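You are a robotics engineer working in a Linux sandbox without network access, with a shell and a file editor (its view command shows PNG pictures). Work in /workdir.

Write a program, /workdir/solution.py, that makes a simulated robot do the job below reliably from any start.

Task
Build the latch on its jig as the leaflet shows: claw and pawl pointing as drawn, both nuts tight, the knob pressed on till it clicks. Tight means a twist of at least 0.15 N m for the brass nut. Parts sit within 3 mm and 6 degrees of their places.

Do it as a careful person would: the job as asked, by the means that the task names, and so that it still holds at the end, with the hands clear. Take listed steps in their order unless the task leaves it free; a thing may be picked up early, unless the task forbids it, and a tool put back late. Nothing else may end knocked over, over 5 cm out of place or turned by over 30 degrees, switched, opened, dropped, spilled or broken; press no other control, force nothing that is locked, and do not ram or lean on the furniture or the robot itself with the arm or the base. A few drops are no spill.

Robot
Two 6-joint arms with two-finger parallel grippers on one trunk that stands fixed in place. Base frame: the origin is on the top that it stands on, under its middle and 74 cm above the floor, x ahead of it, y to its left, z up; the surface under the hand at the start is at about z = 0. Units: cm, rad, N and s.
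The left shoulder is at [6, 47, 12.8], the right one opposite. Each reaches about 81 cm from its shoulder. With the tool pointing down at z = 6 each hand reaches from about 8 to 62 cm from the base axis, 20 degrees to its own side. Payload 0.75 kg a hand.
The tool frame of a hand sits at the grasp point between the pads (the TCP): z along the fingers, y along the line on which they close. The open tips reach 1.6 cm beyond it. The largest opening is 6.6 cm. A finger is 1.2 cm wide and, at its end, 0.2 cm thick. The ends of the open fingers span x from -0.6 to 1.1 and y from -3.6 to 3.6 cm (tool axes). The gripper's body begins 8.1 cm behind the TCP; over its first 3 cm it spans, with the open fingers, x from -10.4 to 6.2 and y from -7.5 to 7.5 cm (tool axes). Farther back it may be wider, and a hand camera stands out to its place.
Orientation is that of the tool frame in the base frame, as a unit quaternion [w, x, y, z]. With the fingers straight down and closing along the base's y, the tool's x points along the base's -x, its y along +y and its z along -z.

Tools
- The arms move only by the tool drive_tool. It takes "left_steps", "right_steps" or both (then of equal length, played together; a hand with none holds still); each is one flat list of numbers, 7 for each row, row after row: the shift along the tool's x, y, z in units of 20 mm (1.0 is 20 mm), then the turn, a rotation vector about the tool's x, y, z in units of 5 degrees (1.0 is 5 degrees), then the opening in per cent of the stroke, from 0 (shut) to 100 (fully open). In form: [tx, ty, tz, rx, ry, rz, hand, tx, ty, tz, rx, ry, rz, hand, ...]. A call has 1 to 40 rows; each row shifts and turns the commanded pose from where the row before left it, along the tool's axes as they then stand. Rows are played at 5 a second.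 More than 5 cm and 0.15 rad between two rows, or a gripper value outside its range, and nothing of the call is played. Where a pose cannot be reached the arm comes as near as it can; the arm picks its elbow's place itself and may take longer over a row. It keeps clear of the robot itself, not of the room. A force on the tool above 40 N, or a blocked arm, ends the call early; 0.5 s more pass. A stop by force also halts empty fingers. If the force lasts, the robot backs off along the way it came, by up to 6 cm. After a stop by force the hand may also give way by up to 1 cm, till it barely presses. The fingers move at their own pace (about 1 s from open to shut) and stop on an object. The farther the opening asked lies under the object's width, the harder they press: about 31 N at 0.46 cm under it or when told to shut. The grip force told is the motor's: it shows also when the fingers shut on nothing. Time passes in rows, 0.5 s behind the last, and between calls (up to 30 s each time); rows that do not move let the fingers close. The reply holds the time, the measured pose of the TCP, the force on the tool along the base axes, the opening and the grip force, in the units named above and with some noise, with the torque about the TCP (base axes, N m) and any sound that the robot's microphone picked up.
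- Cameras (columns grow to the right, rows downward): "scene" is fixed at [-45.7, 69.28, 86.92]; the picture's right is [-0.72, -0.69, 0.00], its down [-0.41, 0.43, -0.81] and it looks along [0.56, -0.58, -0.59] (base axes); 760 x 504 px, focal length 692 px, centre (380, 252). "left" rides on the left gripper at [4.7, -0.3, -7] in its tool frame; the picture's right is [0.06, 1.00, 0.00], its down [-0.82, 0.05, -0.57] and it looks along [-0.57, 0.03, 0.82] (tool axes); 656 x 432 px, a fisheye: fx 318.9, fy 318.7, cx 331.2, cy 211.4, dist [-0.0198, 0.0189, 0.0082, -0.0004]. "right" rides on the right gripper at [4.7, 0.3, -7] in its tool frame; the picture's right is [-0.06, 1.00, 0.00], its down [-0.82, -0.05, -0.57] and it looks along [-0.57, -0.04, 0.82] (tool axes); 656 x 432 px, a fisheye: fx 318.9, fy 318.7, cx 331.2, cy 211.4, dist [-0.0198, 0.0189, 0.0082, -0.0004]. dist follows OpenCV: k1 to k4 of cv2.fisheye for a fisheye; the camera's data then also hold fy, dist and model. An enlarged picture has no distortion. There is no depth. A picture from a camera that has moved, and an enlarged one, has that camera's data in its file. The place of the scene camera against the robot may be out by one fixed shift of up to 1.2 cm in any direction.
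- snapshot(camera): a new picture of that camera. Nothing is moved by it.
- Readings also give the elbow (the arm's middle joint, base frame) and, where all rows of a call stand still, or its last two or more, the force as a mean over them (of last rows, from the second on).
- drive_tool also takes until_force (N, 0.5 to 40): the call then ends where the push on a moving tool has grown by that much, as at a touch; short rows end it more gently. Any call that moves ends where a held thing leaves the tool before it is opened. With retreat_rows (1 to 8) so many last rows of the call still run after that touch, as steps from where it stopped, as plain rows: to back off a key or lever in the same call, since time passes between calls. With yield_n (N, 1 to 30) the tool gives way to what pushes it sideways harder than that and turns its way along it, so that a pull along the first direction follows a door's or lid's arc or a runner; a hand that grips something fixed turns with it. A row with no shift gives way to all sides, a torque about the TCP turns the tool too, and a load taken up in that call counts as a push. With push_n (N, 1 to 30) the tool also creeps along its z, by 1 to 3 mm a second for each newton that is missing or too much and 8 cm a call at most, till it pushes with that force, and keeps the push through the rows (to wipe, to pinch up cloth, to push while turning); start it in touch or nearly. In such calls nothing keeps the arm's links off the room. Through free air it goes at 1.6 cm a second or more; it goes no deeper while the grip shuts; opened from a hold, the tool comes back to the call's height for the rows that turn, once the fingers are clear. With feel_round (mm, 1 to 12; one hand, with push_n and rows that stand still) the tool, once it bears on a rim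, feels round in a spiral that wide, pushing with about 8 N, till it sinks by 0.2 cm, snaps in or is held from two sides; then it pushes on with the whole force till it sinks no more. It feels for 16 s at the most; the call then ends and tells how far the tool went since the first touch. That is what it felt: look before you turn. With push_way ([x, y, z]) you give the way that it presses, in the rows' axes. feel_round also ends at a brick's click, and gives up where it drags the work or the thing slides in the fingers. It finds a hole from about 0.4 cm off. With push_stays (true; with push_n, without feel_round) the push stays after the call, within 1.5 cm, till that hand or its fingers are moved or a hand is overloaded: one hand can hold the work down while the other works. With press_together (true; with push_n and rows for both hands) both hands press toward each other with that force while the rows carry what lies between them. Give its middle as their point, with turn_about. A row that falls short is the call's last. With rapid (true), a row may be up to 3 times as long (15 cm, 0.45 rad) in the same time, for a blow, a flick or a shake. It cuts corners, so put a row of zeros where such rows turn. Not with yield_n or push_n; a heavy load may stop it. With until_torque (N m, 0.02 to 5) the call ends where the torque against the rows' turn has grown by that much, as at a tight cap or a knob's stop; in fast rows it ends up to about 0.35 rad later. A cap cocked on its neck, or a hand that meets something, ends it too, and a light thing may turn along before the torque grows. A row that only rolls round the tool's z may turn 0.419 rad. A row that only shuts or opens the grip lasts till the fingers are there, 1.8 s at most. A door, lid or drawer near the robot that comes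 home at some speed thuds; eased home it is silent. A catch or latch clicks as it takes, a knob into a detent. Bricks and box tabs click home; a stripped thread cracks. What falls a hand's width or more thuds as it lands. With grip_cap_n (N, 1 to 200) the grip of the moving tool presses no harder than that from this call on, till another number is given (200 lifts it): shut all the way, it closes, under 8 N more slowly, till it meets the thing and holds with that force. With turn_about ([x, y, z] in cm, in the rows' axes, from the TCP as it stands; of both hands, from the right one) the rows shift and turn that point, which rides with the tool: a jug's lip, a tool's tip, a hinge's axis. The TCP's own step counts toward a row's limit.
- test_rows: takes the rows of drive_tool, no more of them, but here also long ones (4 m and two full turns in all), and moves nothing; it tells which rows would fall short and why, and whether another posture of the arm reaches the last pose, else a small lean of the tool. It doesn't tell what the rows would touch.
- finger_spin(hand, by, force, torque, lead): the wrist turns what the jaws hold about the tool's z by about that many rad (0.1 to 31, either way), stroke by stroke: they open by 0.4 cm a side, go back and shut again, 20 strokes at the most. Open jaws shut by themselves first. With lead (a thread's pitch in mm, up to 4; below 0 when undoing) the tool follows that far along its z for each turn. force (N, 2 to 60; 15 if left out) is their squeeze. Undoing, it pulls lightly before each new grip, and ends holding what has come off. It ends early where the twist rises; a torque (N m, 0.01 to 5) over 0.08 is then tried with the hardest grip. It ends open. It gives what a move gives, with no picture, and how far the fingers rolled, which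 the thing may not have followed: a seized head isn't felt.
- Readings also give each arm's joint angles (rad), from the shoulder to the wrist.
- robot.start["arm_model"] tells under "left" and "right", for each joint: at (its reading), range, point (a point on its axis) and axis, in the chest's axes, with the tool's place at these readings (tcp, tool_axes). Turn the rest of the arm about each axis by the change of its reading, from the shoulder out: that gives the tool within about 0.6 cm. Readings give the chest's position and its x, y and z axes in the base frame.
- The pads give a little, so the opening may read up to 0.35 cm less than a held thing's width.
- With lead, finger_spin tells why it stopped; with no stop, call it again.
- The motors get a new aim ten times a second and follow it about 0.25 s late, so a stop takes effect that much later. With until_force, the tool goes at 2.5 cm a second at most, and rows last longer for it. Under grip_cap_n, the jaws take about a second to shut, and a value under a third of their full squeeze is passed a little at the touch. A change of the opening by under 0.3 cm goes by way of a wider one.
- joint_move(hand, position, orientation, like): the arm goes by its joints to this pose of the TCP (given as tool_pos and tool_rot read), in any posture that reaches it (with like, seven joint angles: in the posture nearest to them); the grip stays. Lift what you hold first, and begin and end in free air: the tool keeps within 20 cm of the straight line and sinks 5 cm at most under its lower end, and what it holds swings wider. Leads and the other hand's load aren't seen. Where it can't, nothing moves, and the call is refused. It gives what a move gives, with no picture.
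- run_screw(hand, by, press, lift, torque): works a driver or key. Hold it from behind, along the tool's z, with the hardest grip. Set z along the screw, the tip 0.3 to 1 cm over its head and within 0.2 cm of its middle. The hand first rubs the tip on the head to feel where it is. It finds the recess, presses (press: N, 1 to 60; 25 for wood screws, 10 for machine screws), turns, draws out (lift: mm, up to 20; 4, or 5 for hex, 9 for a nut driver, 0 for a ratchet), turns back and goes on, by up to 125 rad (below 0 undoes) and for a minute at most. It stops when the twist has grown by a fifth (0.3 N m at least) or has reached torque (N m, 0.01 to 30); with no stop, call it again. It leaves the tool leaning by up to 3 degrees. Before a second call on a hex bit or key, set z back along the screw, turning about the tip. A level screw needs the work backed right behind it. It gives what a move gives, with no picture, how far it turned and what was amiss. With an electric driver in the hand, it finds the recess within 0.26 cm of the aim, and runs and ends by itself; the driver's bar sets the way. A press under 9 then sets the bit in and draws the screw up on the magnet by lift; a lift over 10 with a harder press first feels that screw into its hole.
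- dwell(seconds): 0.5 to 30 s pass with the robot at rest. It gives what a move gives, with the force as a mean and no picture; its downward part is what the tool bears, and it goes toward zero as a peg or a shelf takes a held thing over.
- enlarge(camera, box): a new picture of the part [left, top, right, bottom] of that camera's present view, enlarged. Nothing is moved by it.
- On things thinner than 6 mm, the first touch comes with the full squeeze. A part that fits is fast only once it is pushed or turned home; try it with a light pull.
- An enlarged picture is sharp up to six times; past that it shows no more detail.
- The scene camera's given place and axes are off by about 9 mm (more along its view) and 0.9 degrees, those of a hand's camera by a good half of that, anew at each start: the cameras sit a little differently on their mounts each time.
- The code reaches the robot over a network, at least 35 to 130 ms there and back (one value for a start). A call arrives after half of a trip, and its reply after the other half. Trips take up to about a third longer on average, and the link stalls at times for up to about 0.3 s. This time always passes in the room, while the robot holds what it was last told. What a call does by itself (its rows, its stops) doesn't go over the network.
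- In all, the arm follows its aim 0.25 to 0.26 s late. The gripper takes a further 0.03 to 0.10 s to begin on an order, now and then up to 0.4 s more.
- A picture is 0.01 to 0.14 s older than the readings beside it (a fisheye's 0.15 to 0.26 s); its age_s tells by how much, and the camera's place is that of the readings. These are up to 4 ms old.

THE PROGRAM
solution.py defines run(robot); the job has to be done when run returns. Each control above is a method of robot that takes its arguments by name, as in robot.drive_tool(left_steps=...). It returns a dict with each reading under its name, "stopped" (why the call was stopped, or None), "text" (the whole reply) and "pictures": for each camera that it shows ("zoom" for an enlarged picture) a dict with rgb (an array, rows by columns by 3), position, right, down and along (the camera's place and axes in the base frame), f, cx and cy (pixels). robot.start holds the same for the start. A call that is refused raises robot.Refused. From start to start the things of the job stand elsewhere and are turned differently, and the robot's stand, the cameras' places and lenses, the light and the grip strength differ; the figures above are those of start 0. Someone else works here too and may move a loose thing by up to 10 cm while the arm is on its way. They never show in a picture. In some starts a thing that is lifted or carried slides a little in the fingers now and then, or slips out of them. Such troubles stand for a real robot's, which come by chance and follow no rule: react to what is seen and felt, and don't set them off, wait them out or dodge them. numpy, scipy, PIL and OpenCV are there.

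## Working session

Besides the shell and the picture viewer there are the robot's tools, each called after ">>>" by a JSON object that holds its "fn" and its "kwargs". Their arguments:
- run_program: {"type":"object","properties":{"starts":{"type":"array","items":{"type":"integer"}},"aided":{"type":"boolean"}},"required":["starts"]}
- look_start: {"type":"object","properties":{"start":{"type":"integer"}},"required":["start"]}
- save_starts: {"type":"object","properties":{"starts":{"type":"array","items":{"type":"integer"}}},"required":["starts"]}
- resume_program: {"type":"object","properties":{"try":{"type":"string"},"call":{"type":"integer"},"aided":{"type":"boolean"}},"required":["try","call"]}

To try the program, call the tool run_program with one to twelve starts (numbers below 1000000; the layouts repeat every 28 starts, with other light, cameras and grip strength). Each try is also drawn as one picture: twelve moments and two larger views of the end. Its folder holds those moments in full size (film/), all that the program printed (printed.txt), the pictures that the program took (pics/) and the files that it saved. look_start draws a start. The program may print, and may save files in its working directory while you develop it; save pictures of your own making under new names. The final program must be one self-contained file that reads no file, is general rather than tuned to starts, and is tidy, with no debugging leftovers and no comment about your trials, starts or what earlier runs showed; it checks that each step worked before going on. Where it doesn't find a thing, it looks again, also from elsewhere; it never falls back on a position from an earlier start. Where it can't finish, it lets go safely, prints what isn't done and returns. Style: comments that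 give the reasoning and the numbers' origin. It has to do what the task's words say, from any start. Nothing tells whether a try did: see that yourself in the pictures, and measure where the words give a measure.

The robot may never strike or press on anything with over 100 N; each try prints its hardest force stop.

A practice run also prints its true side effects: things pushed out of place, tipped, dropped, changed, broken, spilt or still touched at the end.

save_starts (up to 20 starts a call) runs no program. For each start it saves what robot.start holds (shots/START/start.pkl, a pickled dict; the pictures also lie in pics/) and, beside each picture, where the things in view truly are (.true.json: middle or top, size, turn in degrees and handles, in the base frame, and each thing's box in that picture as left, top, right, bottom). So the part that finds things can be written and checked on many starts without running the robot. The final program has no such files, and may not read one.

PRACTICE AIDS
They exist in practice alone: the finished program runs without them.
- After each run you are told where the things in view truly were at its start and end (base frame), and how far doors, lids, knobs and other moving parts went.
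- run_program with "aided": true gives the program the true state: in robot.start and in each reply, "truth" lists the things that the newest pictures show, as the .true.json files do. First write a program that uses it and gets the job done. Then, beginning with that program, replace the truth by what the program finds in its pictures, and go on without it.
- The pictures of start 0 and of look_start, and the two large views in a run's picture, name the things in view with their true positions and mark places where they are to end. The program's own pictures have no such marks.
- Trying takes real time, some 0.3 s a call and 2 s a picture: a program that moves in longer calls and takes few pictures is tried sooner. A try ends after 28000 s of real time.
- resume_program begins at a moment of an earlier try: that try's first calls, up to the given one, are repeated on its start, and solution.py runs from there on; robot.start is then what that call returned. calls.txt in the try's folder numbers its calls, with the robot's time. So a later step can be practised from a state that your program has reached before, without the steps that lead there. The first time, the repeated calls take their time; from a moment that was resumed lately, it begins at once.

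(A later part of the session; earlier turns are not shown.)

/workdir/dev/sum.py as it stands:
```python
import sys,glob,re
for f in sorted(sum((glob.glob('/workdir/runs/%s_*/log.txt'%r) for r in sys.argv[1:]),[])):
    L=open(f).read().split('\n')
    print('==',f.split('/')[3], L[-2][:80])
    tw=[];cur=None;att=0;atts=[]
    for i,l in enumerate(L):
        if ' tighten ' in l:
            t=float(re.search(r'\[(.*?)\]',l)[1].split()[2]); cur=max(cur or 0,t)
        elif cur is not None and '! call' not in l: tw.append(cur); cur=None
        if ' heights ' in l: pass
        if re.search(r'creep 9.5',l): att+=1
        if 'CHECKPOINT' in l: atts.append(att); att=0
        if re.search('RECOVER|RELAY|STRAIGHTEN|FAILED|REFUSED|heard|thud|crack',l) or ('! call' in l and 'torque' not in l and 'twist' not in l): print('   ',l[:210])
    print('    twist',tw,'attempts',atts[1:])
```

```bash
cd /workdir; cat src/g_find.py src/i_hands.py
```

```text
# ----------------------------------------------------------------------------------------------
# Finding the things: patches of the right colour say where to try a shape, its edges say whether it is there.
# ----------------------------------------------------------------------------------------------
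class Kind(NamedTuple):
    colour: str
    count: int
    period: float = 360.0  # the turn after which it looks the same; 0 if it is round
    topples: tuple = ()    # a fall may leave it turned over by these angles
    propped: bool = False  # at first it may lie on its rest, or lean on it


KINDS = {  # each before those that it may lie on
    'jig': Kind('grey', 1), 'bracket': Kind('grey', 1, propped=True), 'strap': Kind('blue', 1, 180, propped=True),
    'bracket rest': Kind('grey', 1, 180), 'pawl': Kind('grey', 1, 360, (180,)), 'claw': Kind('brass', 1, 360, (180,)),
    'bolt': Kind('grey', 2, 60, (90,)), 'nut': Kind('brass', 2, 0, (90,)), 'knob': Kind('red', 1, 0, (90, 180)),
}
TABLE = (20, 640, -620, 520)  # x from, to, y from, to: all of it that the arms can reach
BEHIND_LEAFLET = 200.0  # the leaflet's stand takes up this much of the table, from its foot to the wall


def lying_doubt(thing, mm, degrees):
    """How well a loose thing is known: its place and turn by so much, its height and lean by how it lies."""
    height, lean = (5.0, 6.0) if thing.propped else (0.4, 1.5) if thing.toppled() else (0.1, 0.15)
    return (mm, mm, height), (lean, lean, degrees if KINDS[thing.kind].period or thing.toppled() else 0.1)


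def ways_to_lie(kind):
    return [np.eye(4)] + [SHAPES[kind].resting(turn('x', angle)) for angle in KINDS[kind].topples]


def spun(thing, centre, step):
    """The thing's pose moved to that middle and turned about the vertical in such steps, as far as that shows."""
    period = 360 if thing.toppled() else KINDS[thing.kind].period
    return [shift(*centre) @ turn('z', angle) @ shift(*-thing.middle()) @ thing.T
            for angle in np.arange(0, period or 1, step)]


def stands_out(kind, thing):
    """Whether a part of this kind would show as a patch of its own if it lay on the thing."""
    if 'rest' in thing.kind:
        return kind == 'bracket' or KINDS[kind].colour != 'grey'
    return thing.kind in KINDS and KINDS[thing.kind].colour != KINDS[kind].colour


def patches(mask):
    """The pixels of each patch in a mask that is more than a speck."""
    opened = cv2.morphologyEx(mask.astype(np.uint8), cv2.MORPH_OPEN, None)
    _, labels, stats, _ = cv2.connectedComponentsWithStats(opened)
    return [np.argwhere(labels == label)[:, ::-1] for label in np.flatnonzero(stats[1:, cv2.CC_STAT_AREA] > 80) + 1]


def fills(view, body, colour, blind):
    """Whether the body's visible outline holds its colour, with little more of that round it."""
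    scale = view.scale(apply(body.T, body.shape.middle()))
    outline, mask = view.silhouette(body), view.colours()[colour][~blind]
    inside, round_it = outline[~blind], (grown(outline, 4 * scale) & ~grown(outline, 1.5 * scale))[~blind]
    return (inside.sum() > 0.3 * outline.sum() and mask[inside].mean() > 0.5
            and mask[round_it].sum() < 0.3 * round_it.sum())


class Finder(Room):
    def __init__(self, robot):
        super().__init__(robot)
        self.jig = None
        self.upset = set()  # the kinds of which a part has gone astray, and so may lie anyhow

    def known(self, kind):
        return [thing for thing in self.things if thing.kind == kind]

    def missing(self, kinds):
        return [kind for kind in kinds if len(self.known(kind)) < KINDS[kind].count]

    def add(self, kind, T, mm, degrees):
        thing = Thing(kind)
        self.filter.put(thing, None, T, mm, degrees)
        self.things.append(thing)
        return thing

    def blind(self, arm, view, bodies):
        """The pixels that show these bodies, the robot, or nothing of the table."""
        mask = np.zeros(view.size[::-1], np.uint8)
        other = self.other(arm)
        for ball in np.vstack([MAST, arm.foot(), other.foot(), other.balls(other.q, STROKE)[0]]):
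            point = apply(inv(view.T), ball[:3])
            if point[2] > 1.5 * ball[3] and view.inside(view.pixels(point), -600):
                cv2.circle(mask, view.pixels(point).astype(int).tolist(), int(view.f * ball[3] / point[2]), 1, -1)
        x, y, _ = view.on_level(np.indices(view.size).T).transpose(2, 0, 1)
        mask = (mask > 0) | (x < TABLE[0] - 40) | (x > TABLE[1] + 40) | (y < TABLE[2] - 40) | (y > TABLE[3] + 40)
        for foot in self.arms:
            mask |= np.hypot(x - foot.shoulder[0], y - foot.shoulder[1]) < 115
        for body in bodies:
            mask |= grown(view.silhouette(body), 20 if body.shape is SHAPES['leaflet'] else 5)
        return mask

    def try_patch(self, arm, view, thing, pixels, blind):
        """Fit the thing, at its height and as it leans, to a patch; returns its trace if that is convincing."""
        shape, others = thing.shape, self.in_front(arm)
        centre = view.on_level(pixels.mean(0), thing.middle()[2])
        guesses = spun(thing, centre, np.clip(400 / shape.radius(), 5, 15))
        if not 0.3 < len(pixels) / max(view.silhouette(Body(shape, guesses[0])).sum(), 1) < 3.5:
            return None
        doubt = spread(guesses[0], shape.middle(), (10, 10, 0.01), 1)
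        traces = []
        for _, T in likeliest(view, shape, guesses, doubt, 0.7 * shape.radius() * view.scale(centre), others)[:4]:
            # The camera's own place may be out, so even what lies flat gets some freedom.
            mm, degrees = np.hypot(lying_doubt(thing, 3, 4), [[self.unsure(arm)], [self.unsure(arm) / 5]])
            traces.append(fit(view, Body(shape, T), T, spread(T, shape.middle(), mm, degrees), others, 9))
        best = max(traces, key=Trace.support)
        # The less of it there is to see, the better that has to fit.
        convincing = best.shown > 0.45 and best.support() > 0.55 + 0.45 * (1 - best.shown)
        return best if convincing and fills(view, best.body, KINDS[thing.kind].colour, blind) else None

    def identify(self, arm, view, kind, pixels, blind, under):
        """Try a patch for each way that a thing of this kind may lie, on the table or on what is under it."""
        thing, fits = Thing(kind), []
        thing.propped = KINDS[kind].propped or bool(under)
        lies = ways_to_lie(kind) if kind in self.upset else [np.eye(4)]
        top = max((apply(other.T, other.dots)[:, 2].max() for other in under), default=0)
        for lie, level in itertools.product(lies, np.arange(REST_HEIGHT / 2 * KINDS[kind].propped, top + 7, 12)):
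            thing.local = raised(lie, level)
            trace = self.try_patch(arm, view, thing, pixels, blind)
            if trace:
                note('patch', kind, tilt_of(lie), level, trace.support(), trace.shown)
                fits.append((trace.support(), trace.body.T))
        if not fits:
            return None
        thing.local = max(fits, key=lambda pair: pair[0])[1]
        if not thing.propped:  # lay it flat, and move it along the camera's ray to the table
            pixel = view.project(thing.middle())
            thing.local = thing.shape.resting(thing.local)
            thing.local = shift(*view.on_level(pixel, thing.middle()[2]) - thing.middle()) @ thing.local
        unsure = self.unsure(arm)
        self.filter.put(thing, None, thing.local, *lying_doubt(thing, 3 + 2 * unsure, 3 + unsure / 4))
        if under:
            self.filter.loosen(thing, top / 4, 0)
        return thing if self.see(arm, view, thing) else None

    def unsure(self, arm):
        """How far (mm) this arm's picture of the table may be out."""
        J = (adjoint(inv(pose(arm.T[:3, 3] * (1, 1, 0)))) @ self.filter.slopes(arm))[:3]
        return math.sqrt(np.trace(J @ self.filter.P @ J.T) / 3)

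    def recognise(self, arm, view, kinds):
        """Add the things of these kinds that the picture shows and that are not known yet; returns them."""
        found = []
        for kind in self.missing(kinds):
            bearers = {thing: grown(view.silhouette(thing), 8) for thing in self.things
                       if kind in self.upset and stands_out(kind, thing)}
            blind = self.blind(arm, view, [body for body in self.in_front(arm) if body not in bearers])
            for pixels in patches(view.colours()[KINDS[kind].colour] & ~blind):
                under = [thing for thing, mask in bearers.items() if mask[pixels[:, 1], pixels[:, 0]].any()]
                thing = self.missing([kind]) and self.identify(arm, view, kind, pixels, blind, under)
                if thing:
                    found.append(thing)
                    self.things.append(thing)
                    if kind == 'strap' and not self.known('strap rest'):  # all but hidden under it
                        self.add('strap rest', shift(*thing.T[:2, 3], 0) @ turn('z', yaw_of(thing.T)), 1, 1)
        return found

    def survey(self, kinds, near, afresh=False):
        """Look over the table, outwards from that point, till these kinds are all there."""
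        x0, x1, y0, y1 = TABLE
        cells = np.insert(np.mgrid[x0 + 30:x1 - 50:40, y0 + 50:y1 - 100:40].reshape(2, -1).T, 2, 0.0, axis=1)
        for x, y, radius in [(0, 0, 70)] + [(*arm.shoulder[:2], 120) for arm in self.arms]:
            cells = cells[np.hypot(cells[:, 0] - x, cells[:, 1] - y) > radius]
        for leaflet in self.known('leaflet'):
            x, y, _ = apply(inv(leaflet.T), cells).T
            cells = cells[(np.abs(x) > 220) | (y < -15)]
        while len(cells) and self.missing(kinds):
            distances = cdist(cells, cells)
            best = ((distances < 150).sum(1) - np.linalg.norm(cells - near, axis=1) / 15).argmax()
            unseen = distances[best] > 70
            for arm in self.nearest(cells[best]):
                if self.face(arm, cells[best], *((330, (35, 25, 45)) if afresh else (400, (10, 20, 30)))):
                    view = self.picture(arm, cells[best], 200)
                    for jig in self.known('jig'):
                        self.see(arm, view, jig)
                    found = self.recognise(arm, view, KINDS if self.known('leaflet') else kinds)
                    # A place counts as seen if a part there would not be cut by the fingers or the picture's rim.
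                    margin = 35 * view.scale(cells[best])
                    covered = grown(view.silhouette(Body(fingers_shape(arm.opening), arm.T)), margin)
                    pixels = view.project(cells)
                    x, y = np.clip(pixels, 0, view.size - 1).astype(int).T
                    unseen &= ~view.inside(pixels, margin) | covered[y, x]
                    for thing in found:  # with so many ways to lie, a second and closer look has to agree
                        if thing.kind in self.upset and not self.look_again(thing, lying_doubt(thing, 4, 8)):
                            self.things.remove(thing)
                    break
            cells = cells[unseen]

    def by_edges(self, arm, view, kind):
        """The trace of the best fit of a part anywhere on the jig, going by edges alone; None if none is good."""
        thing, others, guesses = Thing(kind), self.in_front(arm), []
        shape, middle, reach = thing.shape, thing.shape.middle(), 30 * view.scale(self.jig.middle())
        for lie, x, y in itertools.product(ways_to_lie(kind), (-50, 0, 50), (-25, 25)):
            thing.local = raised(lie, JIG_TOP + SHEET)
            for T in spun(thing, apply(self.jig.T, (x, y, thing.middle()[2])), 12):
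                guesses += likeliest(view, shape, [T], spread(T, middle, (30, 30, 0.01), 1), reach, others)

        def new(T):
            return all(np.linalg.norm(apply(T, middle) - twin.middle()) > 15 for twin in self.known(kind))

        best = [T for _, T in sorted(guesses, key=lambda pair: -pair[0]) if new(T)][:10]
        traces = [locate(view, shape, T, spread(T, middle, (3, 3, 10), (12, 12, 6)), others) for T in best]
        note('EDGES', kind, np.array([[f.support(), f.shown, tilt_of(f.body.T), *apply(inv(self.jig.T) @ f.body.T, middle)] for f in traces]))
        # The jig's label and pockets give chance fits of up to 0.7.
        good = [trace for trace in traces if trace.support() > 0.72 and trace.shown > 0.6 and new(trace.body.T)]
        return max(good, key=Trace.support, default=None)

    def search_jig(self, kind):
        """Steel makes no patch of its own on the jig, so a bolt or the pawl has to be looked for there apart."""
        middle = self.jig.middle()
        for arm in self.nearest(middle):
            if self.missing([kind]) and self.face(arm, middle, 240, (10, 20, 30)):
                view = self.picture(arm, middle, 110)
                self.see(arm, view, self.jig)
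                trace = self.by_edges(arm, view, kind)
                if trace:
                    thing = self.add(kind, trace.body.T, 8, 8)
                    thing.propped = True
                    if not (self.see(arm, view, thing) and self.look_again(thing, lying_doubt(thing, 4, 8))):
                        self.things.remove(thing)

    def learn_arm(self, arm, jig):
        """Pictures of the jig from three sides tell this arm's errors apart."""
        x, y, _ = jig.middle() - arm.shoulder
        facing, seen = math.degrees(math.atan2(y, x)), 0
        for distance, side in ((320, 0), (230, -45), (230, 45), (260, 0), (260, -25), (260, 25)):
            if self.face(arm, jig.middle(), distance, (30, 40, 20), facing + side + np.array([-15, 0, 15])):
                seen += self.see(arm, self.picture(arm, jig.middle(), 100), jig, least=0.65)
            if seen == 3:
                return
        if seen < 2:
            raise Trouble(f'the {arm.side} hand cannot make out the jig')

    def find_leaflet(self, leaflet):
        """The leaflet is fitted on its own, as it is only an obstacle. Its columns look alike, hence the guesses."""
        guesses = [leaflet.T @ shift(x, 0, 0) for x in range(-120, 121, 60)]
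        doubt = spread(leaflet.T, (0, 0, 0), (20, 25, 2), (0.7, 0.7, 3))
        for (distance, least), arm in itertools.product(((400, 0.86), (450, 0.75)), self.nearest(leaflet.middle())):
            if self.face(arm, leaflet.middle(), distance, (55, 45, 65), range(-50, 51, 10)):
                view, fingers = self.picture(arm, leaflet.middle(), 300), self.in_front(arm)[-1:]
                best = max((locate(view, leaflet.shape, T, doubt, fingers) for T in guesses), key=Trace.support)
                note('LEAFLET', best.support(), best.shown, (inv(self.jig.T) @ best.body.T)[:3, 3])
                if best.support() > least:
                    leaflet.local = best.body.T
                    return
        raise Trouble('the leaflet is not to be found')

    def get_bearings(self):
        for arm in self.arms[::-1]:
            self.park(arm)
            if not self.see_fingers(arm):
                self.travel(arm, arm.tucked(0.4))
                self.see_fingers(arm)
        for afresh in (False, True):
            self.survey(['jig'], near=(330, 0, 0), afresh=afresh)
        if not self.known('jig'):
            raise Trouble('the jig is not to be found')
        self.jig = self.known('jig')[0]
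        if not self.known('leaflet'):
            # Till the leaflet has been seen, the hands keep out of the room behind the jig.
            self.add('leaflet', self.jig.T @ shift(0, 125, 0), 1, 1)
        (leaflet,) = self.known('leaflet')
        self.wall = leaflet.T[0, 3] + BEHIND_LEAFLET
        for arm in self.arms:
            self.learn_arm(arm, self.jig)
        self.find_leaflet(leaflet)
        self.wall = leaflet.T[0, 3] + BEHIND_LEAFLET
        self.find_parts(self.jig.middle())

    def find_parts(self, near):
        for afresh in (False, True):
            self.survey([kind for kind in KINDS if kind != 'bracket rest'], near, afresh)
            for kind in self.missing(self.upset & {'bolt', 'pawl'}):
                self.search_jig(kind)

    def look_again(self, thing, stray):
        """Look for a thing near its place from other sides; says whether it is there."""
        middle = thing.middle()
        for arm, slants in itertools.product(self.nearest(middle), ((10, 20), (35, 45, 25))):
            if self.face(arm, middle, 200, slants):
                view = self.picture(arm, middle, 90)
                self.see(arm, view, self.jig)
                if self.see(arm, view, thing, least=0.65, stray=stray):
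                    self.lay_flat(thing)
                    return True
        return False

    def lay_flat(self, thing):
        """A part that is seen within 3.5 mm of flat on the table lies so: nothing that could prop it is that thin."""
        flat = thing.shape.resting(thing.T)
        if thing.propped and not thing.holder and np.abs(apart(thing.T, flat, thing.dots)[:, 2]).max() < 3.5:
            thing.propped = False
            self.filter.put(thing, None, flat, *lying_doubt(thing, 2, 2))


# ----------------------------------------------------------------------------------------------
# Taking parts up and setting them down.
# ----------------------------------------------------------------------------------------------
FINGERTIPS = [(3.8, y, TIP) for y in (-15, 15)]
SLIDE = (4, 1, 7), (4, 12, 4)  # how a part can stray between the pads (mm and degrees, in the tool's axes)
ASKEW = (3, 3, 7), (8, 8, 10)  # how a part may lie on the jig if it has not gone home
SWUNG = (2, 2, 0.2), (0.2, 0.2, 10)  # how a lever may have moved on its bolt


class Hands(Planner):
    def look(self, arm, thing, around=(), stray=None):
        """One picture of the thing and of what is around it; says whether the thing was made out."""
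        view = self.picture(arm, thing.middle(), max(thing.shape.radius() + 25, 75 * bool(around)))
        for other in around:
            self.see(arm, view, other, least=0.6)
        return self.see(arm, view, thing, least=0.6, stray=stray)

    @staticmethod
    def creep(arm, T, distances, away=UP):
        """Near a pose by way of these distances from it, correcting the aim at each; False if held back.

        Friction swallows a small step back, but joints that keep turning one way follow any correction.
        """
        for mm in distances:
            arm.follow(arm.line(shift(*mm * away) @ T, 4), rest=1)
            note('creep', mm, apart(arm.T, shift(*mm * away) @ T, FINGERTIPS).mean(0))
            if apart(arm.T, shift(*mm * away) @ T, FINGERTIPS).mean(0) @ away > 3.5 and arm.force @ away > 6:
                return False
            arm.learn_lag(0.5)
        return True

    def refind(self, arm, thing):
        """Look at a part that lies loose, allowing that it has been moved a little."""
        self.filter.loosen(thing, *lying_doubt(thing, 2, 3))
        if not self.look(arm, thing, stray=ASKEW if thing.holder else lying_doubt(thing, 6, 8)):
            raise Missing(thing)

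    def take_hold(self, thing, arm, grip):
        before = thing.T  # dev
        self.travel(arm, arm.joints_for(thing.T @ grip.T @ shift(0, 0, -STANDOFF), slack=0.05), grip.width + SPARE)
        self.refind(arm, thing)
        note('refound', np.abs(apart(thing.T @ grip.T, before @ grip.T, FINGERTIPS)).max())
        if self.effort(arm, thing.T, grip, self.obstacles(arm, ignore=[thing]), STANDOFF, least=-1.5) == math.inf:
            raise Trouble(f'the {thing.kind} needs another grip')
        away = -(thing.T @ grip.T)[:3, 2]
        # The last look is from just over the part, so that the arm's errors have no way left to change.
        self.creep(arm, thing.T @ grip.T, (28, 20), away)
        self.filter.loosen(thing, 0.2, 0.3)
        if not self.look(arm, thing, stray=lying_doubt(thing, 4, 6)):
            raise Missing(thing)
        if not self.creep(arm, thing.T @ grip.T, (13, 8, 4), away):
            raise Trouble(f'the fingers are held back over the {thing.kind}')
        arm.follow(arm.line(thing.T @ grip.T, 2), rest=1)
        if arm.force[2] > 15:  # the fingertips bear on something, and would jam as they close
            arm.follow(arm.line(raised(arm.T, 1), 4), rest=1)
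        arm.set_opening(0)
        note('grip', thing.kind, arm.opening, grip.width, twist(inv(thing.T @ grip.T) @ arm.T))
        if not max(grip.width - 4, 1) < arm.opening < grip.width + 3:
            arm.set_opening(grip.width + SPARE)
            raise Trouble(f'the fingers did not close well on the {thing.kind}')
        self.filter.hand_over(thing, arm)
        arm.load = thing
        self.filter.loosen(thing, (0.4, 1.0, 0.4), 2.0)

    def pick(self, thing, arm, grip):
        self.take_hold(thing, arm, grip)
        arm.follow(arm.line(raised(arm.T, STANDOFF), 6), rest=2)
        self.check_load(arm)

    def sees_load(self, arm, around=(), touched=False):
        """See how the part sits in the fingers. It may slide at any time, and a touch swings it between the pads."""
        thing = arm.load
        pinch = apply(inv(thing.local), (3.8, 0, TIP - 3))
        self.filter.loosen(thing, 0.5 if touched else 0.15, (0.5, 4.0 if touched else 0.7, 0.5), pinch)
        if thing.kind == 'bolt':  # its shank is round, so little keeps it from turning between the pads
            self.filter.loosen(thing, 0, (0, 0, 6), axes=thing.local[:3, :3])
        return self.look(arm, thing, around, SLIDE) or self.look(arm, thing, stray=1.8 * np.array(SLIDE))

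    def check_load(self, arm, around=(), touched=False):
        if not self.sees_load(arm, around, touched):
            raise Trouble(f'the {arm.load.kind} cannot be made out in the hand')

    def let_go(self, arm, holder, spare=SPARE):
        thing, arm.load = arm.load, None
        self.filter.hand_over(thing, holder)
        arm.set_opening(arm.opening + 1 + spare)

    @staticmethod
    def back_out(arm, mm):
        arm.follow(arm.line(arm.T @ shift(0, 0, -mm), 6), rest=2)

    def set_down(self, arm, T):
        """Put what the hand holds on the table at T. It goes down till it touches, wherever it sits in the fingers."""
        thing = arm.load
        self.travel(arm, arm.joints_for(raised(T, 35) @ inv(thing.local), slack=0.09))
        heights = (14, 8, 4) if self.sees_load(arm) else range(28, 0, -4)
        if self.creep(arm, T @ inv(thing.local), heights):
            arm.follow(arm.line(raised(T, -0.5) @ inv(thing.local), 2), rest=2)
        self.let_go(arm, None)
        thing.local, thing.propped = thing.shape.resting(T), KINDS[thing.kind].propped
        tumble = np.linalg.norm(apart(thing.local, T, thing.shape.middle()))
        self.filter.put(thing, None, thing.local, *lying_doubt(thing, 3 + tumble / 4, 4 + tumble / 3))
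        self.back_out(arm, RISE[thing.kind])
        stray = lying_doubt(thing, 6, 8)
        if not ((tumble < 5 and self.look(arm, thing, stray=stray)) or self.look_again(thing, stray)):
            raise Missing(thing)

    def put_away(self, arm):
        """Set down what the hand holds, flat if this grip allows it, on the handiest free place within reach."""
        thing, obstacles = arm.load, self.obstacles(arm, parked=True)
        grip = Grip(inv(thing.local), arm.opening, 0.0)
        for lie, spot in itertools.product((thing.shape.resting(thing.T), thing.T), self.free_spots(thing)):
            poses = lying_at(thing, lie, spot)
            efforts = [(self.effort(arm, raised(T, 3), grip, obstacles, STANDOFF), T) for T in poses]
            effort, T = min(efforts, key=lambda pair: pair[0])
            if effort < 3 and self.permitted(arm, T @ grip.T):
                return self.set_down(arm, T)
        raise Trouble(f'there is no place for the {thing.kind}')
```

```bash
cd /workdir; python3 dev/sum.py 041; ls runs/041_start250 | head -30; cat dev/log.py; grep -n "knob\|miss\|heights" runs/041_start250/printed.txt | tail -120
```

```text
== 041_start248  1145 END wall 1666 cpu 242
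     1130   ! call 633 drive_tool None | left joints allow a turn about the tool's z of: [4.887, -1.047] / heard: snap
    twist [0.32, 0.36] attempts [2, 5, 2, 2, 1, 1, 2, 1, 2]
== 041_start249  1114 END wall 1748 cpu 301
      787 RELAY right nut left 1.13 0.11 [205.   0.   0.] 0.01 0.00
     1094   ! call 598 drive_tool None | right joints allow a turn about the tool's z of: [5.76, -0.349] / heard: snap
    twist [0.38, 0.28] attempts [1, 5, 1, 2, 1, 1, 1, 2, 1]
== 041_start250  1291 END wall 1839 cpu 278
     1209 RECOVER Trouble('the knob does not go in')
     1277   ! call 831 drive_tool None | left joints allow a turn about the tool's z of: [4.014, -2.094] / heard: snap
    twist [0.44, 0.39] attempts [2, 5, 1, 3, 1, 1, 1, 6, 13]
== 041_start251  1002 END wall 1461 cpu 205
      982   ! call 547 drive_tool None | right joints allow a turn about the tool's z of: [5.76, -0.349] / heard: snap
    twist [0.3, 0.48] attempts [4, 2, 2, 1, 1, 2, 1, 2, 1]
== 041_start252  1066 END wall 1554 cpu 233
      140 RECOVER Missing('the bolt is lost from sight')
     1049   ! call 577 drive_tool None | right joints allow a turn about the tool's z of: [5.236, -0.698] / heard: snap
    twist [0.29, 0.36] attempts [4, 2, 2, 1, 1, 1, 3, 1, 1]
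== 041_start253  1080 END wall 1613 cpu 235
     1062   ! call 566 drive_tool None | right joints allow a turn about the tool's z of: [5.585, -0.349] / heard: snap
    twist [0.42, 0.3] attempts [1, 3, 2, 1, 1, 1, 1, 2, 3]
== 041_start254  1660 END wall 2163 cpu 413
      267 RECOVER Trouble('the right bolt does not sit right')
      296 RECOVER Missing('the bolt is lost from sight')
      360 RECOVER Missing('the bolt is lost from sight')
     1040 RELAY left nut right 0.91 0.11 [205.   0.   0.] 0.02 0.00
     1062 RECOVER Missing('the nut is lost from sight')
     1084 RELAY left nut right 0.63 0.00 [205.   0.   0.] 0.01 0.00
     1338 RELAY right nut right 0.78 0.00 [205.   0.   0.] 0.02 0.00
     1644   ! call 888 drive_tool None | left joints allow a turn about the tool's z of: [1.396, -4.538] / heard: snap
    twist [0.31, 0.33] attempts [1, 6, 1, 2, 1, 3, 1, 1, 1]
== 041_start255  1042 END wall 1459 cpu 181
      573   ! call 352 drive_tool None | right hand out of reach, approached as far as the arm can: row 1 (row 1: the arm can't take that pose from this posture; short by 0.0 cm and 0.052 rad) / right joints allow 
      626 STRAIGHTEN pawl 3.42
      652 STRAIGHTEN pawl 5.65
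      751 RELAY right nut left 0.63 0.00 [180. -25.   0.] 0.00 0.00
      960   ! call 633 drive_tool None | right hand out of reach, approached as far as the arm can: row 1 (row 1: the arm can't take that pose from this posture; short by 0.0 cm and 0.052 rad) / right joints allow 
     1028   ! call 668 drive_tool None | right joints allow a turn about the tool's z of: [5.585, -0.524] / heard: snap
    twist [0.39, 0.4, 0.44] attempts [1, 1, 1, 1, 1, 1, 1, 1, 1]
== 041_start256  1193 END wall 1745 cpu 266
      291   ! call 119 drive_tool stopped in row 17 (left hand): the held thing left the tool; the commanded pose is now the measured one | left joints allow a turn about the tool's z of: [4.538, -1.396] / stopped 
      291 RECOVER Missing('the bracket is lost from sight')
      329 RECOVER Missing('the bracket is lost from sight')
      912   ! call 461 drive_tool stopped in row 10 (right hand): the held thing left the tool; the commanded pose is now the measured one | right joints allow a turn about the tool's z of: [5.236, -0.698] / stoppe
      912 RECOVER Missing('the nut is lost from sight')
     1176   ! call 611 drive_tool None | left joints allow a turn about the tool's z of: [0.524, -5.411] / heard: snap
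    twist [0.38, 0.41] attempts [1, 2, 3, 1, 2, 1, 1, 1, 1]
== 041_start257  1158 END wall 1642 cpu 228
      481 STRAIGHTEN pawl 4.25
     1141   ! call 623 drive_tool None | left joints allow a turn about the tool's z of: [0.349, -5.585] / heard: snap
    twist [0.38, 0.3] attempts [3, 3, 3, 4, 1, 2, 1, 2, 1]
== 041_start258  1259 END wall 1884 cpu 329
      583 RELAY claw right 1.22 0.11 [118.76  13.36   0.  ] 0.01 0.00
     1168   ! call 739 drive_tool None | right hand out of reach, approached as far as the arm can: row 1 (row 1: the arm can't take that pose from this posture; short by 0.0 cm and 0.052 rad) / right joints allow 
     1244   ! call 788 drive_tool None | right joints allow a turn about the tool's z of: [3.142, -2.793] / heard: snap
    twist [0.34, 0.37] attempts [3, 9, 1, 1, 1, 1, 2, 1, 1]
== 041_start259  1428 END wall 1925 cpu 333
      318 RELAY bracket left 1.48 0.00 [175.26  46.55   0.  ] 1.91 0.00
      895 STRAIGHTEN pawl -3.62
      928 STRAIGHTEN pawl 3.59
      972 STRAIGHTEN pawl 6.97
     1089 RELAY right nut left 0.74 0.11 [205.   0.   0.] 0.01 0.00
     1412   ! call 817 drive_tool None | right joints allow a turn about the tool's z of: [5.585, -0.349] / heard: snap
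    twist [0.39, 0.43, 0.41] attempts [1, 5, 1, 2, 1, 4, 1, 2, 3]
calls.txt
cases.pkl
cp_bearings.pkl
cp_bracket.pkl
cp_claw.pkl
cp_knob.pkl
cp_left_bolt.pkl
cp_left_nut.pkl
cp_pawl.pkl
cp_right_bolt.pkl
cp_right_nut.pkl
cp_strap.pkl
film
film.png
log.txt
moves.pkl
pics
printed.txt
solution.py
v001.jpg
v002.jpg
v003.jpg
v004.jpg
v005.jpg
v006.jpg
v007.jpg
v008.jpg
v009.jpg
v010.jpg
v011.jpg


# ---- dev tail
import pickle, time, os
np.set_printoptions(precision=2, suppress=True, linewidth=170)
T0 = time.time()
DEV = dict(n=0, last=None, robot=None, clock=0, truth=None)
def say(*a):
    with open('log.txt', 'a') as f: print('%5.0f' % DEV['clock'], *a, file=f)
def overlay(view, name):
    im = view.rgb.copy()
    for at, good in view.marks:
        for p, g in zip(at, good): cv2.circle(im, (int(p[0]*16), int(p[1]*16)), 10, (0,255,0) if g else (255,0,255), -1, cv2.LINE_AA, 4)
    cv2.imwrite(name, im[..., ::-1], [cv2.IMWRITE_JPEG_QUALITY, 85])
def marks(t):
    at, _ = t.place()
    return at, (np.clip(2.5*t.strength,0,1)*(np.abs(t.misses()) < max(1.1, 0.3*t.scale)) > .5) if hasattr(t,'strength') else np.zeros(len(at),bool)
_locate = locate
def locate(view, shape, expected, cov, others=()):
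    t = _locate(view, shape, expected, cov, others)
    DEV.setdefault('all', []).append((t, t.support(), surprise(expected, t.body.T, cov), apply(t.body.T, shape.middle()) - apply(expected, shape.middle()), np.degrees(twist(t.body.T @ inv(expected))[3:]), inv(view.T) @ t.body.T))
    return t
_observe = Filter.observe
def observe(self, arm, view, thing, others=(), least=0.55, stray=None):
    DEV['all'] = []
    ok = _observe(self, arm, view, thing, others, least, stray)
    t, sup, sur, d, r, DEV['frozen'] = DEV['all'][-1 if DEV.pop('strayed', 0) or not ok else 0]; DEV['all'] = []
    if t.shown < .05: return ok
    if ok:
        t = Trace(view, Body(thing.shape, thing.T), [o for o in others if o is not thing])
        if len(t.points): t.search(2.5)
    else: t.body.T = view.T @ DEV['frozen']
    if not hasattr(view, 'no'): DEV['n'] += 1; view.no = DEV['n']; view.marks = []
    if len(t.points): view.marks.append(marks(t))
    if DEV.get('save', True): overlay(view, 'v%03d.jpg' % view.no)
    say('  v%d %s %s %s sup %.2f shown %.2f sur %.0f' % (view.no, arm.side[0], thing.kind, 'ok' if ok else 'NO', sup, t.shown, sur), d, r, 'post %.2f' % t.support() if ok else '', true_of(thing))
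    return ok
Filter.observe = observe
def dump(room, name):
    pickle.dump(dict(things=[(t.kind, t.T) for t in room.things], errors={a.side: a.errors for a in room.arms}, q={a.side: a.q for a in room.arms}), open(name, 'wb'))

def note(*a):
    if a[0] == 'STRAYED': DEV['strayed'] = 1
    if a[0] == 'FAILED' or (a[0] == 'RECOVER' and isinstance(a[1], ValueError)): say(''.join(__import__('traceback').format_exception(a[1])))
    if a[0] == 'RECOVER': a = (a[0], repr(a[1]))
    say(*[('%.2f' % x if isinstance(x, float) else x) for x in a])
class Counting:
    def __init__(self, robot): self._r = robot; self.start = robot.start; self.n = 0
    def __getattr__(self, name):
        if name == 'Refused': return self._r.Refused
        f = getattr(self._r, name)
        def g(**kw):
            self.n += 1
            if DEV['clock'] > DEV.get('limit', 2600): raise RuntimeError('dev time limit')
            try: r = f(**kw)
            except Exception as e: say('  ! REFUSED', name, e); raise
            if 'clock' in r: DEV['clock'] = r['clock']
            if 'truth' in r: DEV['truth'] = r['truth']
            if name != 'test_rows' and (r['stopped'] or any(w in r['text'] for w in ('click', 'thud', 'sound', 'short', 'crack', 'heard'))): say('  ! call', self.n, name, r['stopped'], '|', ' / '.join(l for l in r['text'].split('\n') if not l.startswith(('left_', 'right_', 'chest', 'clock')))[:300])
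            return r
        return g
class _P(pickle.Pickler):
    def persistent_id(self, o):
        if isinstance(o, Counting): return 'robot'
        if isinstance(o, type) and globals().get(o.__name__) is o and o.__module__ == Thing.__module__: return 'class ' + o.__name__
        for k, v in SHAPES.items():
            if o is v: return 'shape ' + k
def checkpoint(room, name):
    import resource
    say('CHECKPOINT', name, 'call', room.robot.n, 'wall %.0f cpu %.0f rss %d MB' % (time.time() - T0, time.process_time(), resource.getrusage(0).ru_maxrss / 1024))
    with open('cp_%s.pkl' % name.replace(' ', '_'), 'wb') as f: _P(f).dump((room, room.robot.n))
def restore(path, robot):
    class U(pickle.Unpickler):
        def persistent_load(self, pid):
            return robot if pid == 'robot' else globals()[pid[6:]] if pid.startswith('class') else SHAPES[pid[6:]]
    room, n = U(open(path, 'rb')).load(); robot.n = n
    return room
NAMES = {'latch bracket': 'bracket', 'pivot bolt': 'bolt', 'forked claw': 'claw', 'latch pawl': 'pawl', 'cover strap': 'strap', 'brass nut': 'nut', 'release knob': 'knob'}
def true_of(thing):
    c = [(np.array(t['centre']) * 10 - thing.middle(), t) for t in DEV['truth'] or [] if NAMES.get(t['name']) == thing.kind]
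    if not c: return ''
    d, t = min(c, key=lambda p: np.linalg.norm(p[0]))
    return '| true %s yaw %.0f tilt %.0f' % (np.round(d, 1), wrap(t['yaw'] - yaw_of(thing.T), KINDS[thing.kind].period or 1e-9), t['tilt'])

MOVES = []
_play = Arm.play
def play(self, rows, rest, **stops):
    try: _play(self, rows, rest, **stops)
    finally: MOVES.append((self.side, DEV['clock'], len(rows), rest, self.aim.copy(), self.wanted.copy(), self.q.copy(), self.heading.copy(), self.lag.copy(), self.weight_torques(self.q), self.force.copy(), self.opening, self.load and self.load.kind, self.aim_known, __import__('sys')._getframe(2).f_code.co_name, self.screws(self.frames(self.q)), self.T[:3, 3]))
Arm.play = play

_observe2 = Filter.observe
def observe(self, arm, view, thing, others=(), least=0.55, stray=None):
    keep = stray is not None and thing.holder is arm and DEV.get('cases', True)
    if keep:
        case = dict(kind=thing.kind, rgb=cv2.imencode('.jpg', view.rgb, [cv2.IMWRITE_JPEG_QUALITY, 97])[1], f=view.f, centre=view.centre, viewT=view.T, T=thing.T, local=thing.local, S=self.expect(arm, view, thing)[1], stray=stray,
                    others=[(getattr(o, 'kind', None), o.T) for o in others if o is not thing], opening=arm.opening)
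    ok = _observe2(self, arm, view, thing, others, least, stray)
    if keep:
        case.update(ok=ok, after=case['viewT'] @ inv(view.T) @ thing.T, truth=true_of(thing), no=DEV['n'])
        with open('cases.pkl', 'ab') as f: pickle.dump(case, f)
    return ok
Filter.observe = observe
```

```bash
cd /workdir; cat src/f_room.py src/e_filter.py
```

```text
# ----------------------------------------------------------------------------------------------
# Moving and looking about without touching anything.
# ----------------------------------------------------------------------------------------------
MAST = np.array([(0, 0, 35, 62)] + [(0, 0, z, 42) for z in range(90, 700, 40)], float)  # balls


def finger_gap(points, inner, outer):
    """The least distance of balls (in the tool's frame) from fingers that sweep between two openings."""
    x, y, z, radius = points.T
    back = TIP - z  # the wedges thicken and widen by these slopes towards the palm
    planes = [z - TIP - 0.8, -60 - z, 0.94 * (-1.2 - 0.36 * back - x), 0.97 * (x - 8.8 - 0.3 * back),
              inner / 2 - np.abs(y), 0.92 * (np.abs(y) - outer / 2 - 1.6 - 0.43 * back)]
    return (np.max(planes, axis=0) - radius).min()


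class Room:
    """The arms and all things found so far."""

    def __init__(self, robot):
        self.robot = robot
        self.arms = [Arm(robot, 'left'), Arm(robot, 'right')]
        self.filter = Filter(self.arms)
        self.things = []
        self.clearance = 0.0  # added to the margins of a plan; below 0 where a part lies in a tight spot
        self.wall = 590.0  # the arms stay in front of this x, till the leaflet shows where the wall is

    def other(self, arm):
        return self.arms[arm is self.arms[0]]

    def nearest(self, point):
        """Both arms, the one on that point's side first."""
        return self.arms if point[1] > -20 else self.arms[::-1]

    def obstacles(self, arm, ignore=(), parked=False):
        """All that this arm must not touch, as balls; the other arm is taken as it stands, or as parked."""
        other = self.other(arm)
        own = np.vstack([other.foot(), other.balls(other.tucked(0) if parked else other.q, STROKE)[0]])
        things = [apply(thing.T, thing.dots) for thing in self.things if thing not in ignore and thing is not arm.load]
        return np.vstack([MAST, own + [0, 0, 0, 10]] + [np.insert(dots, 3, 0, axis=1) for dots in things])

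    def gap(self, arm, q, obstacles, inner, outer):
        """How far the arm stays from everything. The fingers may pass closer than the rest of it."""
        balls, T = arm.balls(q, outer)
        hand, foot = balls[8:], arm.foot()
        body = min((cdist(balls[:, :3], obstacles[:, :3]) - balls[:, 3:] - obstacles[:, 3]).min(),
                   (cdist(hand[:, :3], foot[:, :3]) - hand[:, 3:] - foot[:, 3]).min(),
                   (balls[:, 2] - balls[:, 3]).min(), self.wall - (balls[:, 0] + balls[:, 3]).max())
        folded = cdist(hand[5:8, :3], balls[5:7, :3]).min() - 60  # the cameras against the forearm
        fingers = finger_gap(np.c_[apply(inv(T), obstacles[:, :3]), obstacles[:, 3]], inner, outer)
        return min(body - 3, 3 * folded, fingers)

    def gap_under_way(self, arm, q, obstacles, opening=0.0):
        T = arm.pose_at(q)
        gap = min(self.gap(arm, q, obstacles, 0, max(arm.opening, opening)), apply(T, (0, 0, TIP))[2] - 20)
        if arm.load:
            dots = apply(T @ arm.load.local, arm.load.dots)
            gap = min(gap, dots[:, 2].min(), (cdist(dots, obstacles[:, :3]) - obstacles[:, 3]).min())
        return gap

    def route(self, arm, goal):
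        """The most direct way to a posture that keeps 2 cm clear, or as clear as its ends are."""
        obstacles, start = self.obstacles(arm), arm.wanted
        wanted = min([20.0] + [self.gap_under_way(arm, q, obstacles) - 1.5 for q in (start, goal)])

        def detours(q):
            lifted = [arm.joints_for(raised(arm.pose_at(q), mm), slack=0.05) for mm in (30, 70, 130)]
            return [[]] + [[up] for up in lifted if up is not None] + [
                [up for up in lifted[:1] if up is not None] + [arm.tucked(q[0], q[5])]]

        paths = []
        for out, back in itertools.product(detours(start), detours(goal)):
            stops = [start] + out + back[::-1] + [goal]
            paths.append([q for pair in itertools.pairwise(stops) for q in arm.between(*pair)])
        best_gap, best = 0.0, None
        for path in sorted(paths, key=len):
            gap = math.inf
            for a, b in itertools.pairwise([start] + path):
                gap = min(gap, *(self.gap_under_way(arm, q, obstacles) for q in ((a + b) / 2, b)))
                if gap <= min(best_gap, wanted):
                    break
            if gap > wanted:
                return path
            if gap > best_gap:
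                best_gap, best = gap, path
        if best is None:
            raise Trouble(f'the {arm.side} hand has no free way')
        return best

    def travel(self, arm, goal, opening=None):
        """Go to a posture through free air, with the other arm out of the way.

        Empty fingers take the given opening: a narrower one before they set out, a wider one once they are there.
        """
        if goal is None:
            raise Trouble(f'the {arm.side} hand cannot reach that far')
        if np.abs(goal - arm.tucked(0)).max() > 0.1:
            self.park(self.other(arm))
        change = 0.0 if opening is None or arm.load else opening - arm.opening
        if change < -1:
            arm.set_opening(opening)
        for attempts_left in (2, 1, 0):
            try:
                arm.follow(self.route(arm, goal), rest=2)
                break
            except Stopped:
                # The joints' friction alone can read as a force, so the move gets another go.
                if not attempts_left:
                    raise
        arm.learn_lag(0.4)
        if change > 1:
            arm.set_opening(opening)

    def park(self, arm):
        arm.unbend()
        if np.abs(arm.wanted - arm.tucked(0)).max() > 0.1:
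            self.travel(arm, arm.tucked(0))

    def permitted(self, arm, T):
        """Near its foot and the mast, ask the robot whether the tool may go to T, with 8 mm to spare."""
        for centre, radius in ((arm.shoulder, 280), (np.zeros(3), 200)):
            towards = (centre - T[:3, 3]) * (1, 1, 0)
            if np.linalg.norm(towards) < radius:
                self.park(self.other(arm))  # or else the robot would count that in
                q = arm.joints_for(shift(*(8 + 5 * self.clearance) * unit(towards)) @ T, slack=0.09)
                return q is not None and arm.allowed(q)
        return True

    # --- Looking

    def face(self, arm, point, distance, slants, bearings=range(0, 360, 20)):
        """Go to the nearest free posture whose camera looks at the point, slanting from the vertical by so much.

        The fingers open wide, or they would hide the middle of the picture. Says whether there is such a posture.
        """
        obstacles = self.obstacles(arm, parked=True)
        for slant in slants:
            postures = []
            for bearing in bearings:
                camera = shift(*point) @ turn('z', bearing - 90) @ turn('x', 180 + slant) @ shift(0, 0, -distance)
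                postures.append(arm.joints_for(camera @ turn('z', 180) @ inv(arm.camera_mount)))
            for q in sorted((q for q in postures if q is not None), key=lambda q: np.linalg.norm(q - arm.wanted)):
                if self.gap_under_way(arm, q, obstacles, STROKE) > 25:
                    self.travel(arm, q, STROKE)
                    return True
        return False

    def picture(self, arm, point, radius):
        """An enlarged picture of what lies within that radius of the point."""
        lens, size = arm.lens, np.array(arm.lens['rgb'].shape[1::-1])
        x, y, z = apply(inv(arm.T @ arm.camera_mount @ untwist(arm.errors[12:])), point)
        # In a fisheye the distance from the centre is the focal length times the angle.
        centre = (lens['cx'], lens['cy']) + lens['f'] * math.atan2(math.hypot(x, y), z) * unit(np.array([x, y]))
        half = int(np.clip(lens['f'] * math.atan2(radius, math.hypot(x, y, z)), 55, 190))
        centre = np.clip(centre, half + 1, size - half - 1).astype(int)
        reply = self.robot.enlarge(camera=arm.side, box=np.r_[centre - half, centre + half].tolist())
        return self.filter.begin_view(arm, reply['pictures']['zoom'])

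    def in_front(self, arm):
        """All that may hide something in this arm's pictures."""
        return self.things + [Body(fingers_shape(arm.opening, slack=0.7), arm.T)]

    def see(self, arm, view, thing, least=0.55, stray=None):
        return self.filter.observe(arm, view, thing, self.in_front(arm), least, stray)

    def see_fingers(self, arm):
        """The open fingers show how the camera sits on its mount."""
        fingers = Thing('fingers', fingers_shape(arm.opening))
        self.filter.put(fingers, arm, np.eye(4), 0.2, 0.2)
        return self.filter.observe(arm, self.picture(arm, apply(arm.T, (4, 0, 0)), 50), fingers, least=0.75)


# ----------------------------------------------------------------------------------------------
# What is known. The joints' readings are off by degrees, but steadily so: one Kalman filter holds
# these errors together with the poses of all things, and every picture improves them all.
# ----------------------------------------------------------------------------------------------
# Spread of the joints' offsets (rad), of their give (rad per N m) and of a camera on its mount.
ARM_ERRORS = np.r_[np.radians([0.6, 0.7, 0.7, 2.5, 2.0, 2.0]), 1e-6, 0.002, 0.002, 0.002, 0.002, 1e-6,
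                   [6.0] * 3, [0.008] * 3]
ARM_DRIFT = np.r_[np.radians([0.03, 0.03, 0.03, 0.1, 0.1, 0.1]), np.zeros(12)]  # from one posture to a far one


class Thing:
    """`local` is its pose on its holder: a hand, another thing, or None for the table."""

    def __init__(self, kind, shape=None):
        self.kind, self.shape = kind, shape or SHAPES[kind]
        self.dots = self.shape.dots(max(4.0, self.shape.radius() / 12))
        self.holder, self.local = None, np.eye(4)
        self.propped = False  # it may lie on something else, or lean on it

    @property
    def T(self):
        return self.holder.T @ self.local if self.holder else self.local

    def middle(self):
        return apply(self.T, self.shape.middle())

    def toppled(self):
        return tilt_of(self.T) > 45

    def nudge(self, change):
        self.local = self.local @ untwist(change)


class Filter:
    def __init__(self, arms):
        self.rows, self.P = {}, np.zeros((0, 0))
        self.last_seen_from = {arm: arm.q for arm in arms}
        for arm in arms:
            self.reset(arm, np.diag(ARM_ERRORS ** 2))

    def reset(self, entry, covariance):
        if entry not in self.rows:
            self.rows[entry] = slice(len(self.P), len(self.P) + len(covariance))
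            self.P = block_diag(self.P, covariance)
        rows = self.rows[entry]
        self.P[rows], self.P[:, rows] = 0, 0
        self.P[rows, rows] = covariance

    def put(self, thing, holder, local, mm, degrees):
        """Say anew where a thing is on its holder, and how well that is known along the holder's axes."""
        thing.holder, thing.local = holder, local
        self.reset(thing, spread(local, thing.shape.middle(), mm, degrees))

    def loosen(self, thing, mm, degrees, about=None, axes=None):
        """The thing may have moved on its holder by this much, turning about that point of it."""
        rows, about = self.rows[thing], thing.shape.middle() if about is None else about
        self.P[rows, rows] += spread(thing.local, about, mm, degrees, axes)

    def drift(self, arm, amount):
        rows = self.rows[arm]
        self.P[rows, rows] += np.diag(ARM_DRIFT ** 2) * amount

    def slopes(self, entry):
        """The twist, in the base frame, of a thing or a tool for a unit change of each unknown."""
        J = np.zeros((6, len(self.P)))
        while isinstance(entry, Thing):
            J[:, self.rows[entry]] = adjoint(entry.T)
            entry = entry.holder
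        if entry:
            J[:, self.rows[entry]] = np.c_[entry.slopes(), np.zeros((6, 6))]
        return J

    def hand_over(self, thing, holder):
        """The thing stays where it is but goes with another holder from now on."""
        T, F = thing.T, np.eye(len(self.P))
        F[self.rows[thing]] = adjoint(inv(T)) @ (self.slopes(thing) - self.slopes(holder))
        self.P = F @ self.P @ F.T
        thing.holder, thing.local = holder, inv(holder.T) @ T if holder else T

    def begin_view(self, arm, picture):
        self.drift(arm, min(np.abs(arm.q - self.last_seen_from[arm]).sum(), 1.0))
        self.last_seen_from[arm] = arm.q
        view = View(picture)
        view.T = arm.camera(view.told)
        return view

    def expect(self, arm, view, thing):
        """How the thing's pose in the picture depends on the unknowns, and how uncertain it is."""
        camera = self.slopes(arm)
        camera[:, self.rows[arm].stop - 6:self.rows[arm].stop] = adjoint(view.T)
        J = adjoint(inv(thing.T)) @ (self.slopes(thing) - camera)
        # The readings are steady to 0.1 mm. A size is good to as much and half a pixel, which tells on distance.
        ray = thing.middle() - view.T[:3, 3]
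        axes = Rotation.align_vectors([ray], [UP])[0].as_matrix()
        along = 0.1 + math.hypot(0.1, 0.5 / view.scale(thing.middle())) * np.linalg.norm(ray) / thing.shape.radius()
        return J, J @ self.P @ J.T + spread(thing.T, thing.shape.middle(), (0.1, 0.1, along), 0.15, axes)

    def observe(self, arm, view, thing, others=(), least=0.55, stray=None):
        """Find the thing in the picture. If enough of its edges are there, learn from it and say True.

        It may have strayed by so much (mm, degrees), and has if that fits clearly better.
        """
        others = [other for other in others if other is not thing]
        J, S = self.expect(arm, view, thing)
        trace = locate(view, thing.shape, thing.T, S, others)
        if stray is not None and (trace.support() < 0.9 or surprise(thing.T, trace.body.T, S) > 16):
            wide = S + spread(thing.local, thing.shape.middle(), *stray)
            moved = locate(view, thing.shape, thing.T, wide, others)
            better = moved.support() > trace.support() + 0.04 and surprise(thing.T, moved.body.T, S) > 6
            if moved.support() > least and (better or surprise(thing.T, trace.body.T, S) > 16):
                note('STRAYED', thing.kind, trace.support(), moved.support())
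                self.loosen(thing, *stray)
                trace, S = moved, wide
        if trace.support() < least or trace.shown < 0.12 or surprise(thing.T, trace.body.T, S) > 40:
            return False
        # The slopes hold for small changes only, so after a first step the fit is made again from there.
        seen = inv(view.T) @ trace.body.T
        self.correct(self.P @ J.T @ np.linalg.solve(S, twist(inv(thing.T) @ trace.body.T)), arm, view)
        step = twist(inv(thing.T) @ view.T @ seen)
        if np.linalg.norm(step[:3]) > 0.5:
            J, S = self.expect(arm, view, thing)
            trace = fit(view, Body(thing.shape, view.T @ seen), thing.T, S, others, 4)
            self.correct(self.P @ J.T @ np.linalg.solve(S, twist(inv(thing.T) @ trace.body.T)), arm, view)
            seen = inv(view.T) @ trace.body.T
        trace.body.T = view.T @ seen
        H, PJ = trace.pull(2.5)[0], self.P @ J.T
        self.P -= PJ @ np.linalg.solve(np.eye(6) + H @ S, H) @ PJ.T
        self.P = (self.P + self.P.T) / 2
        return True

    def correct(self, change, arm, view):
        for entry, rows in self.rows.items():
            entry.nudge(change[rows])
        view.T = arm.camera(view.told)
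```

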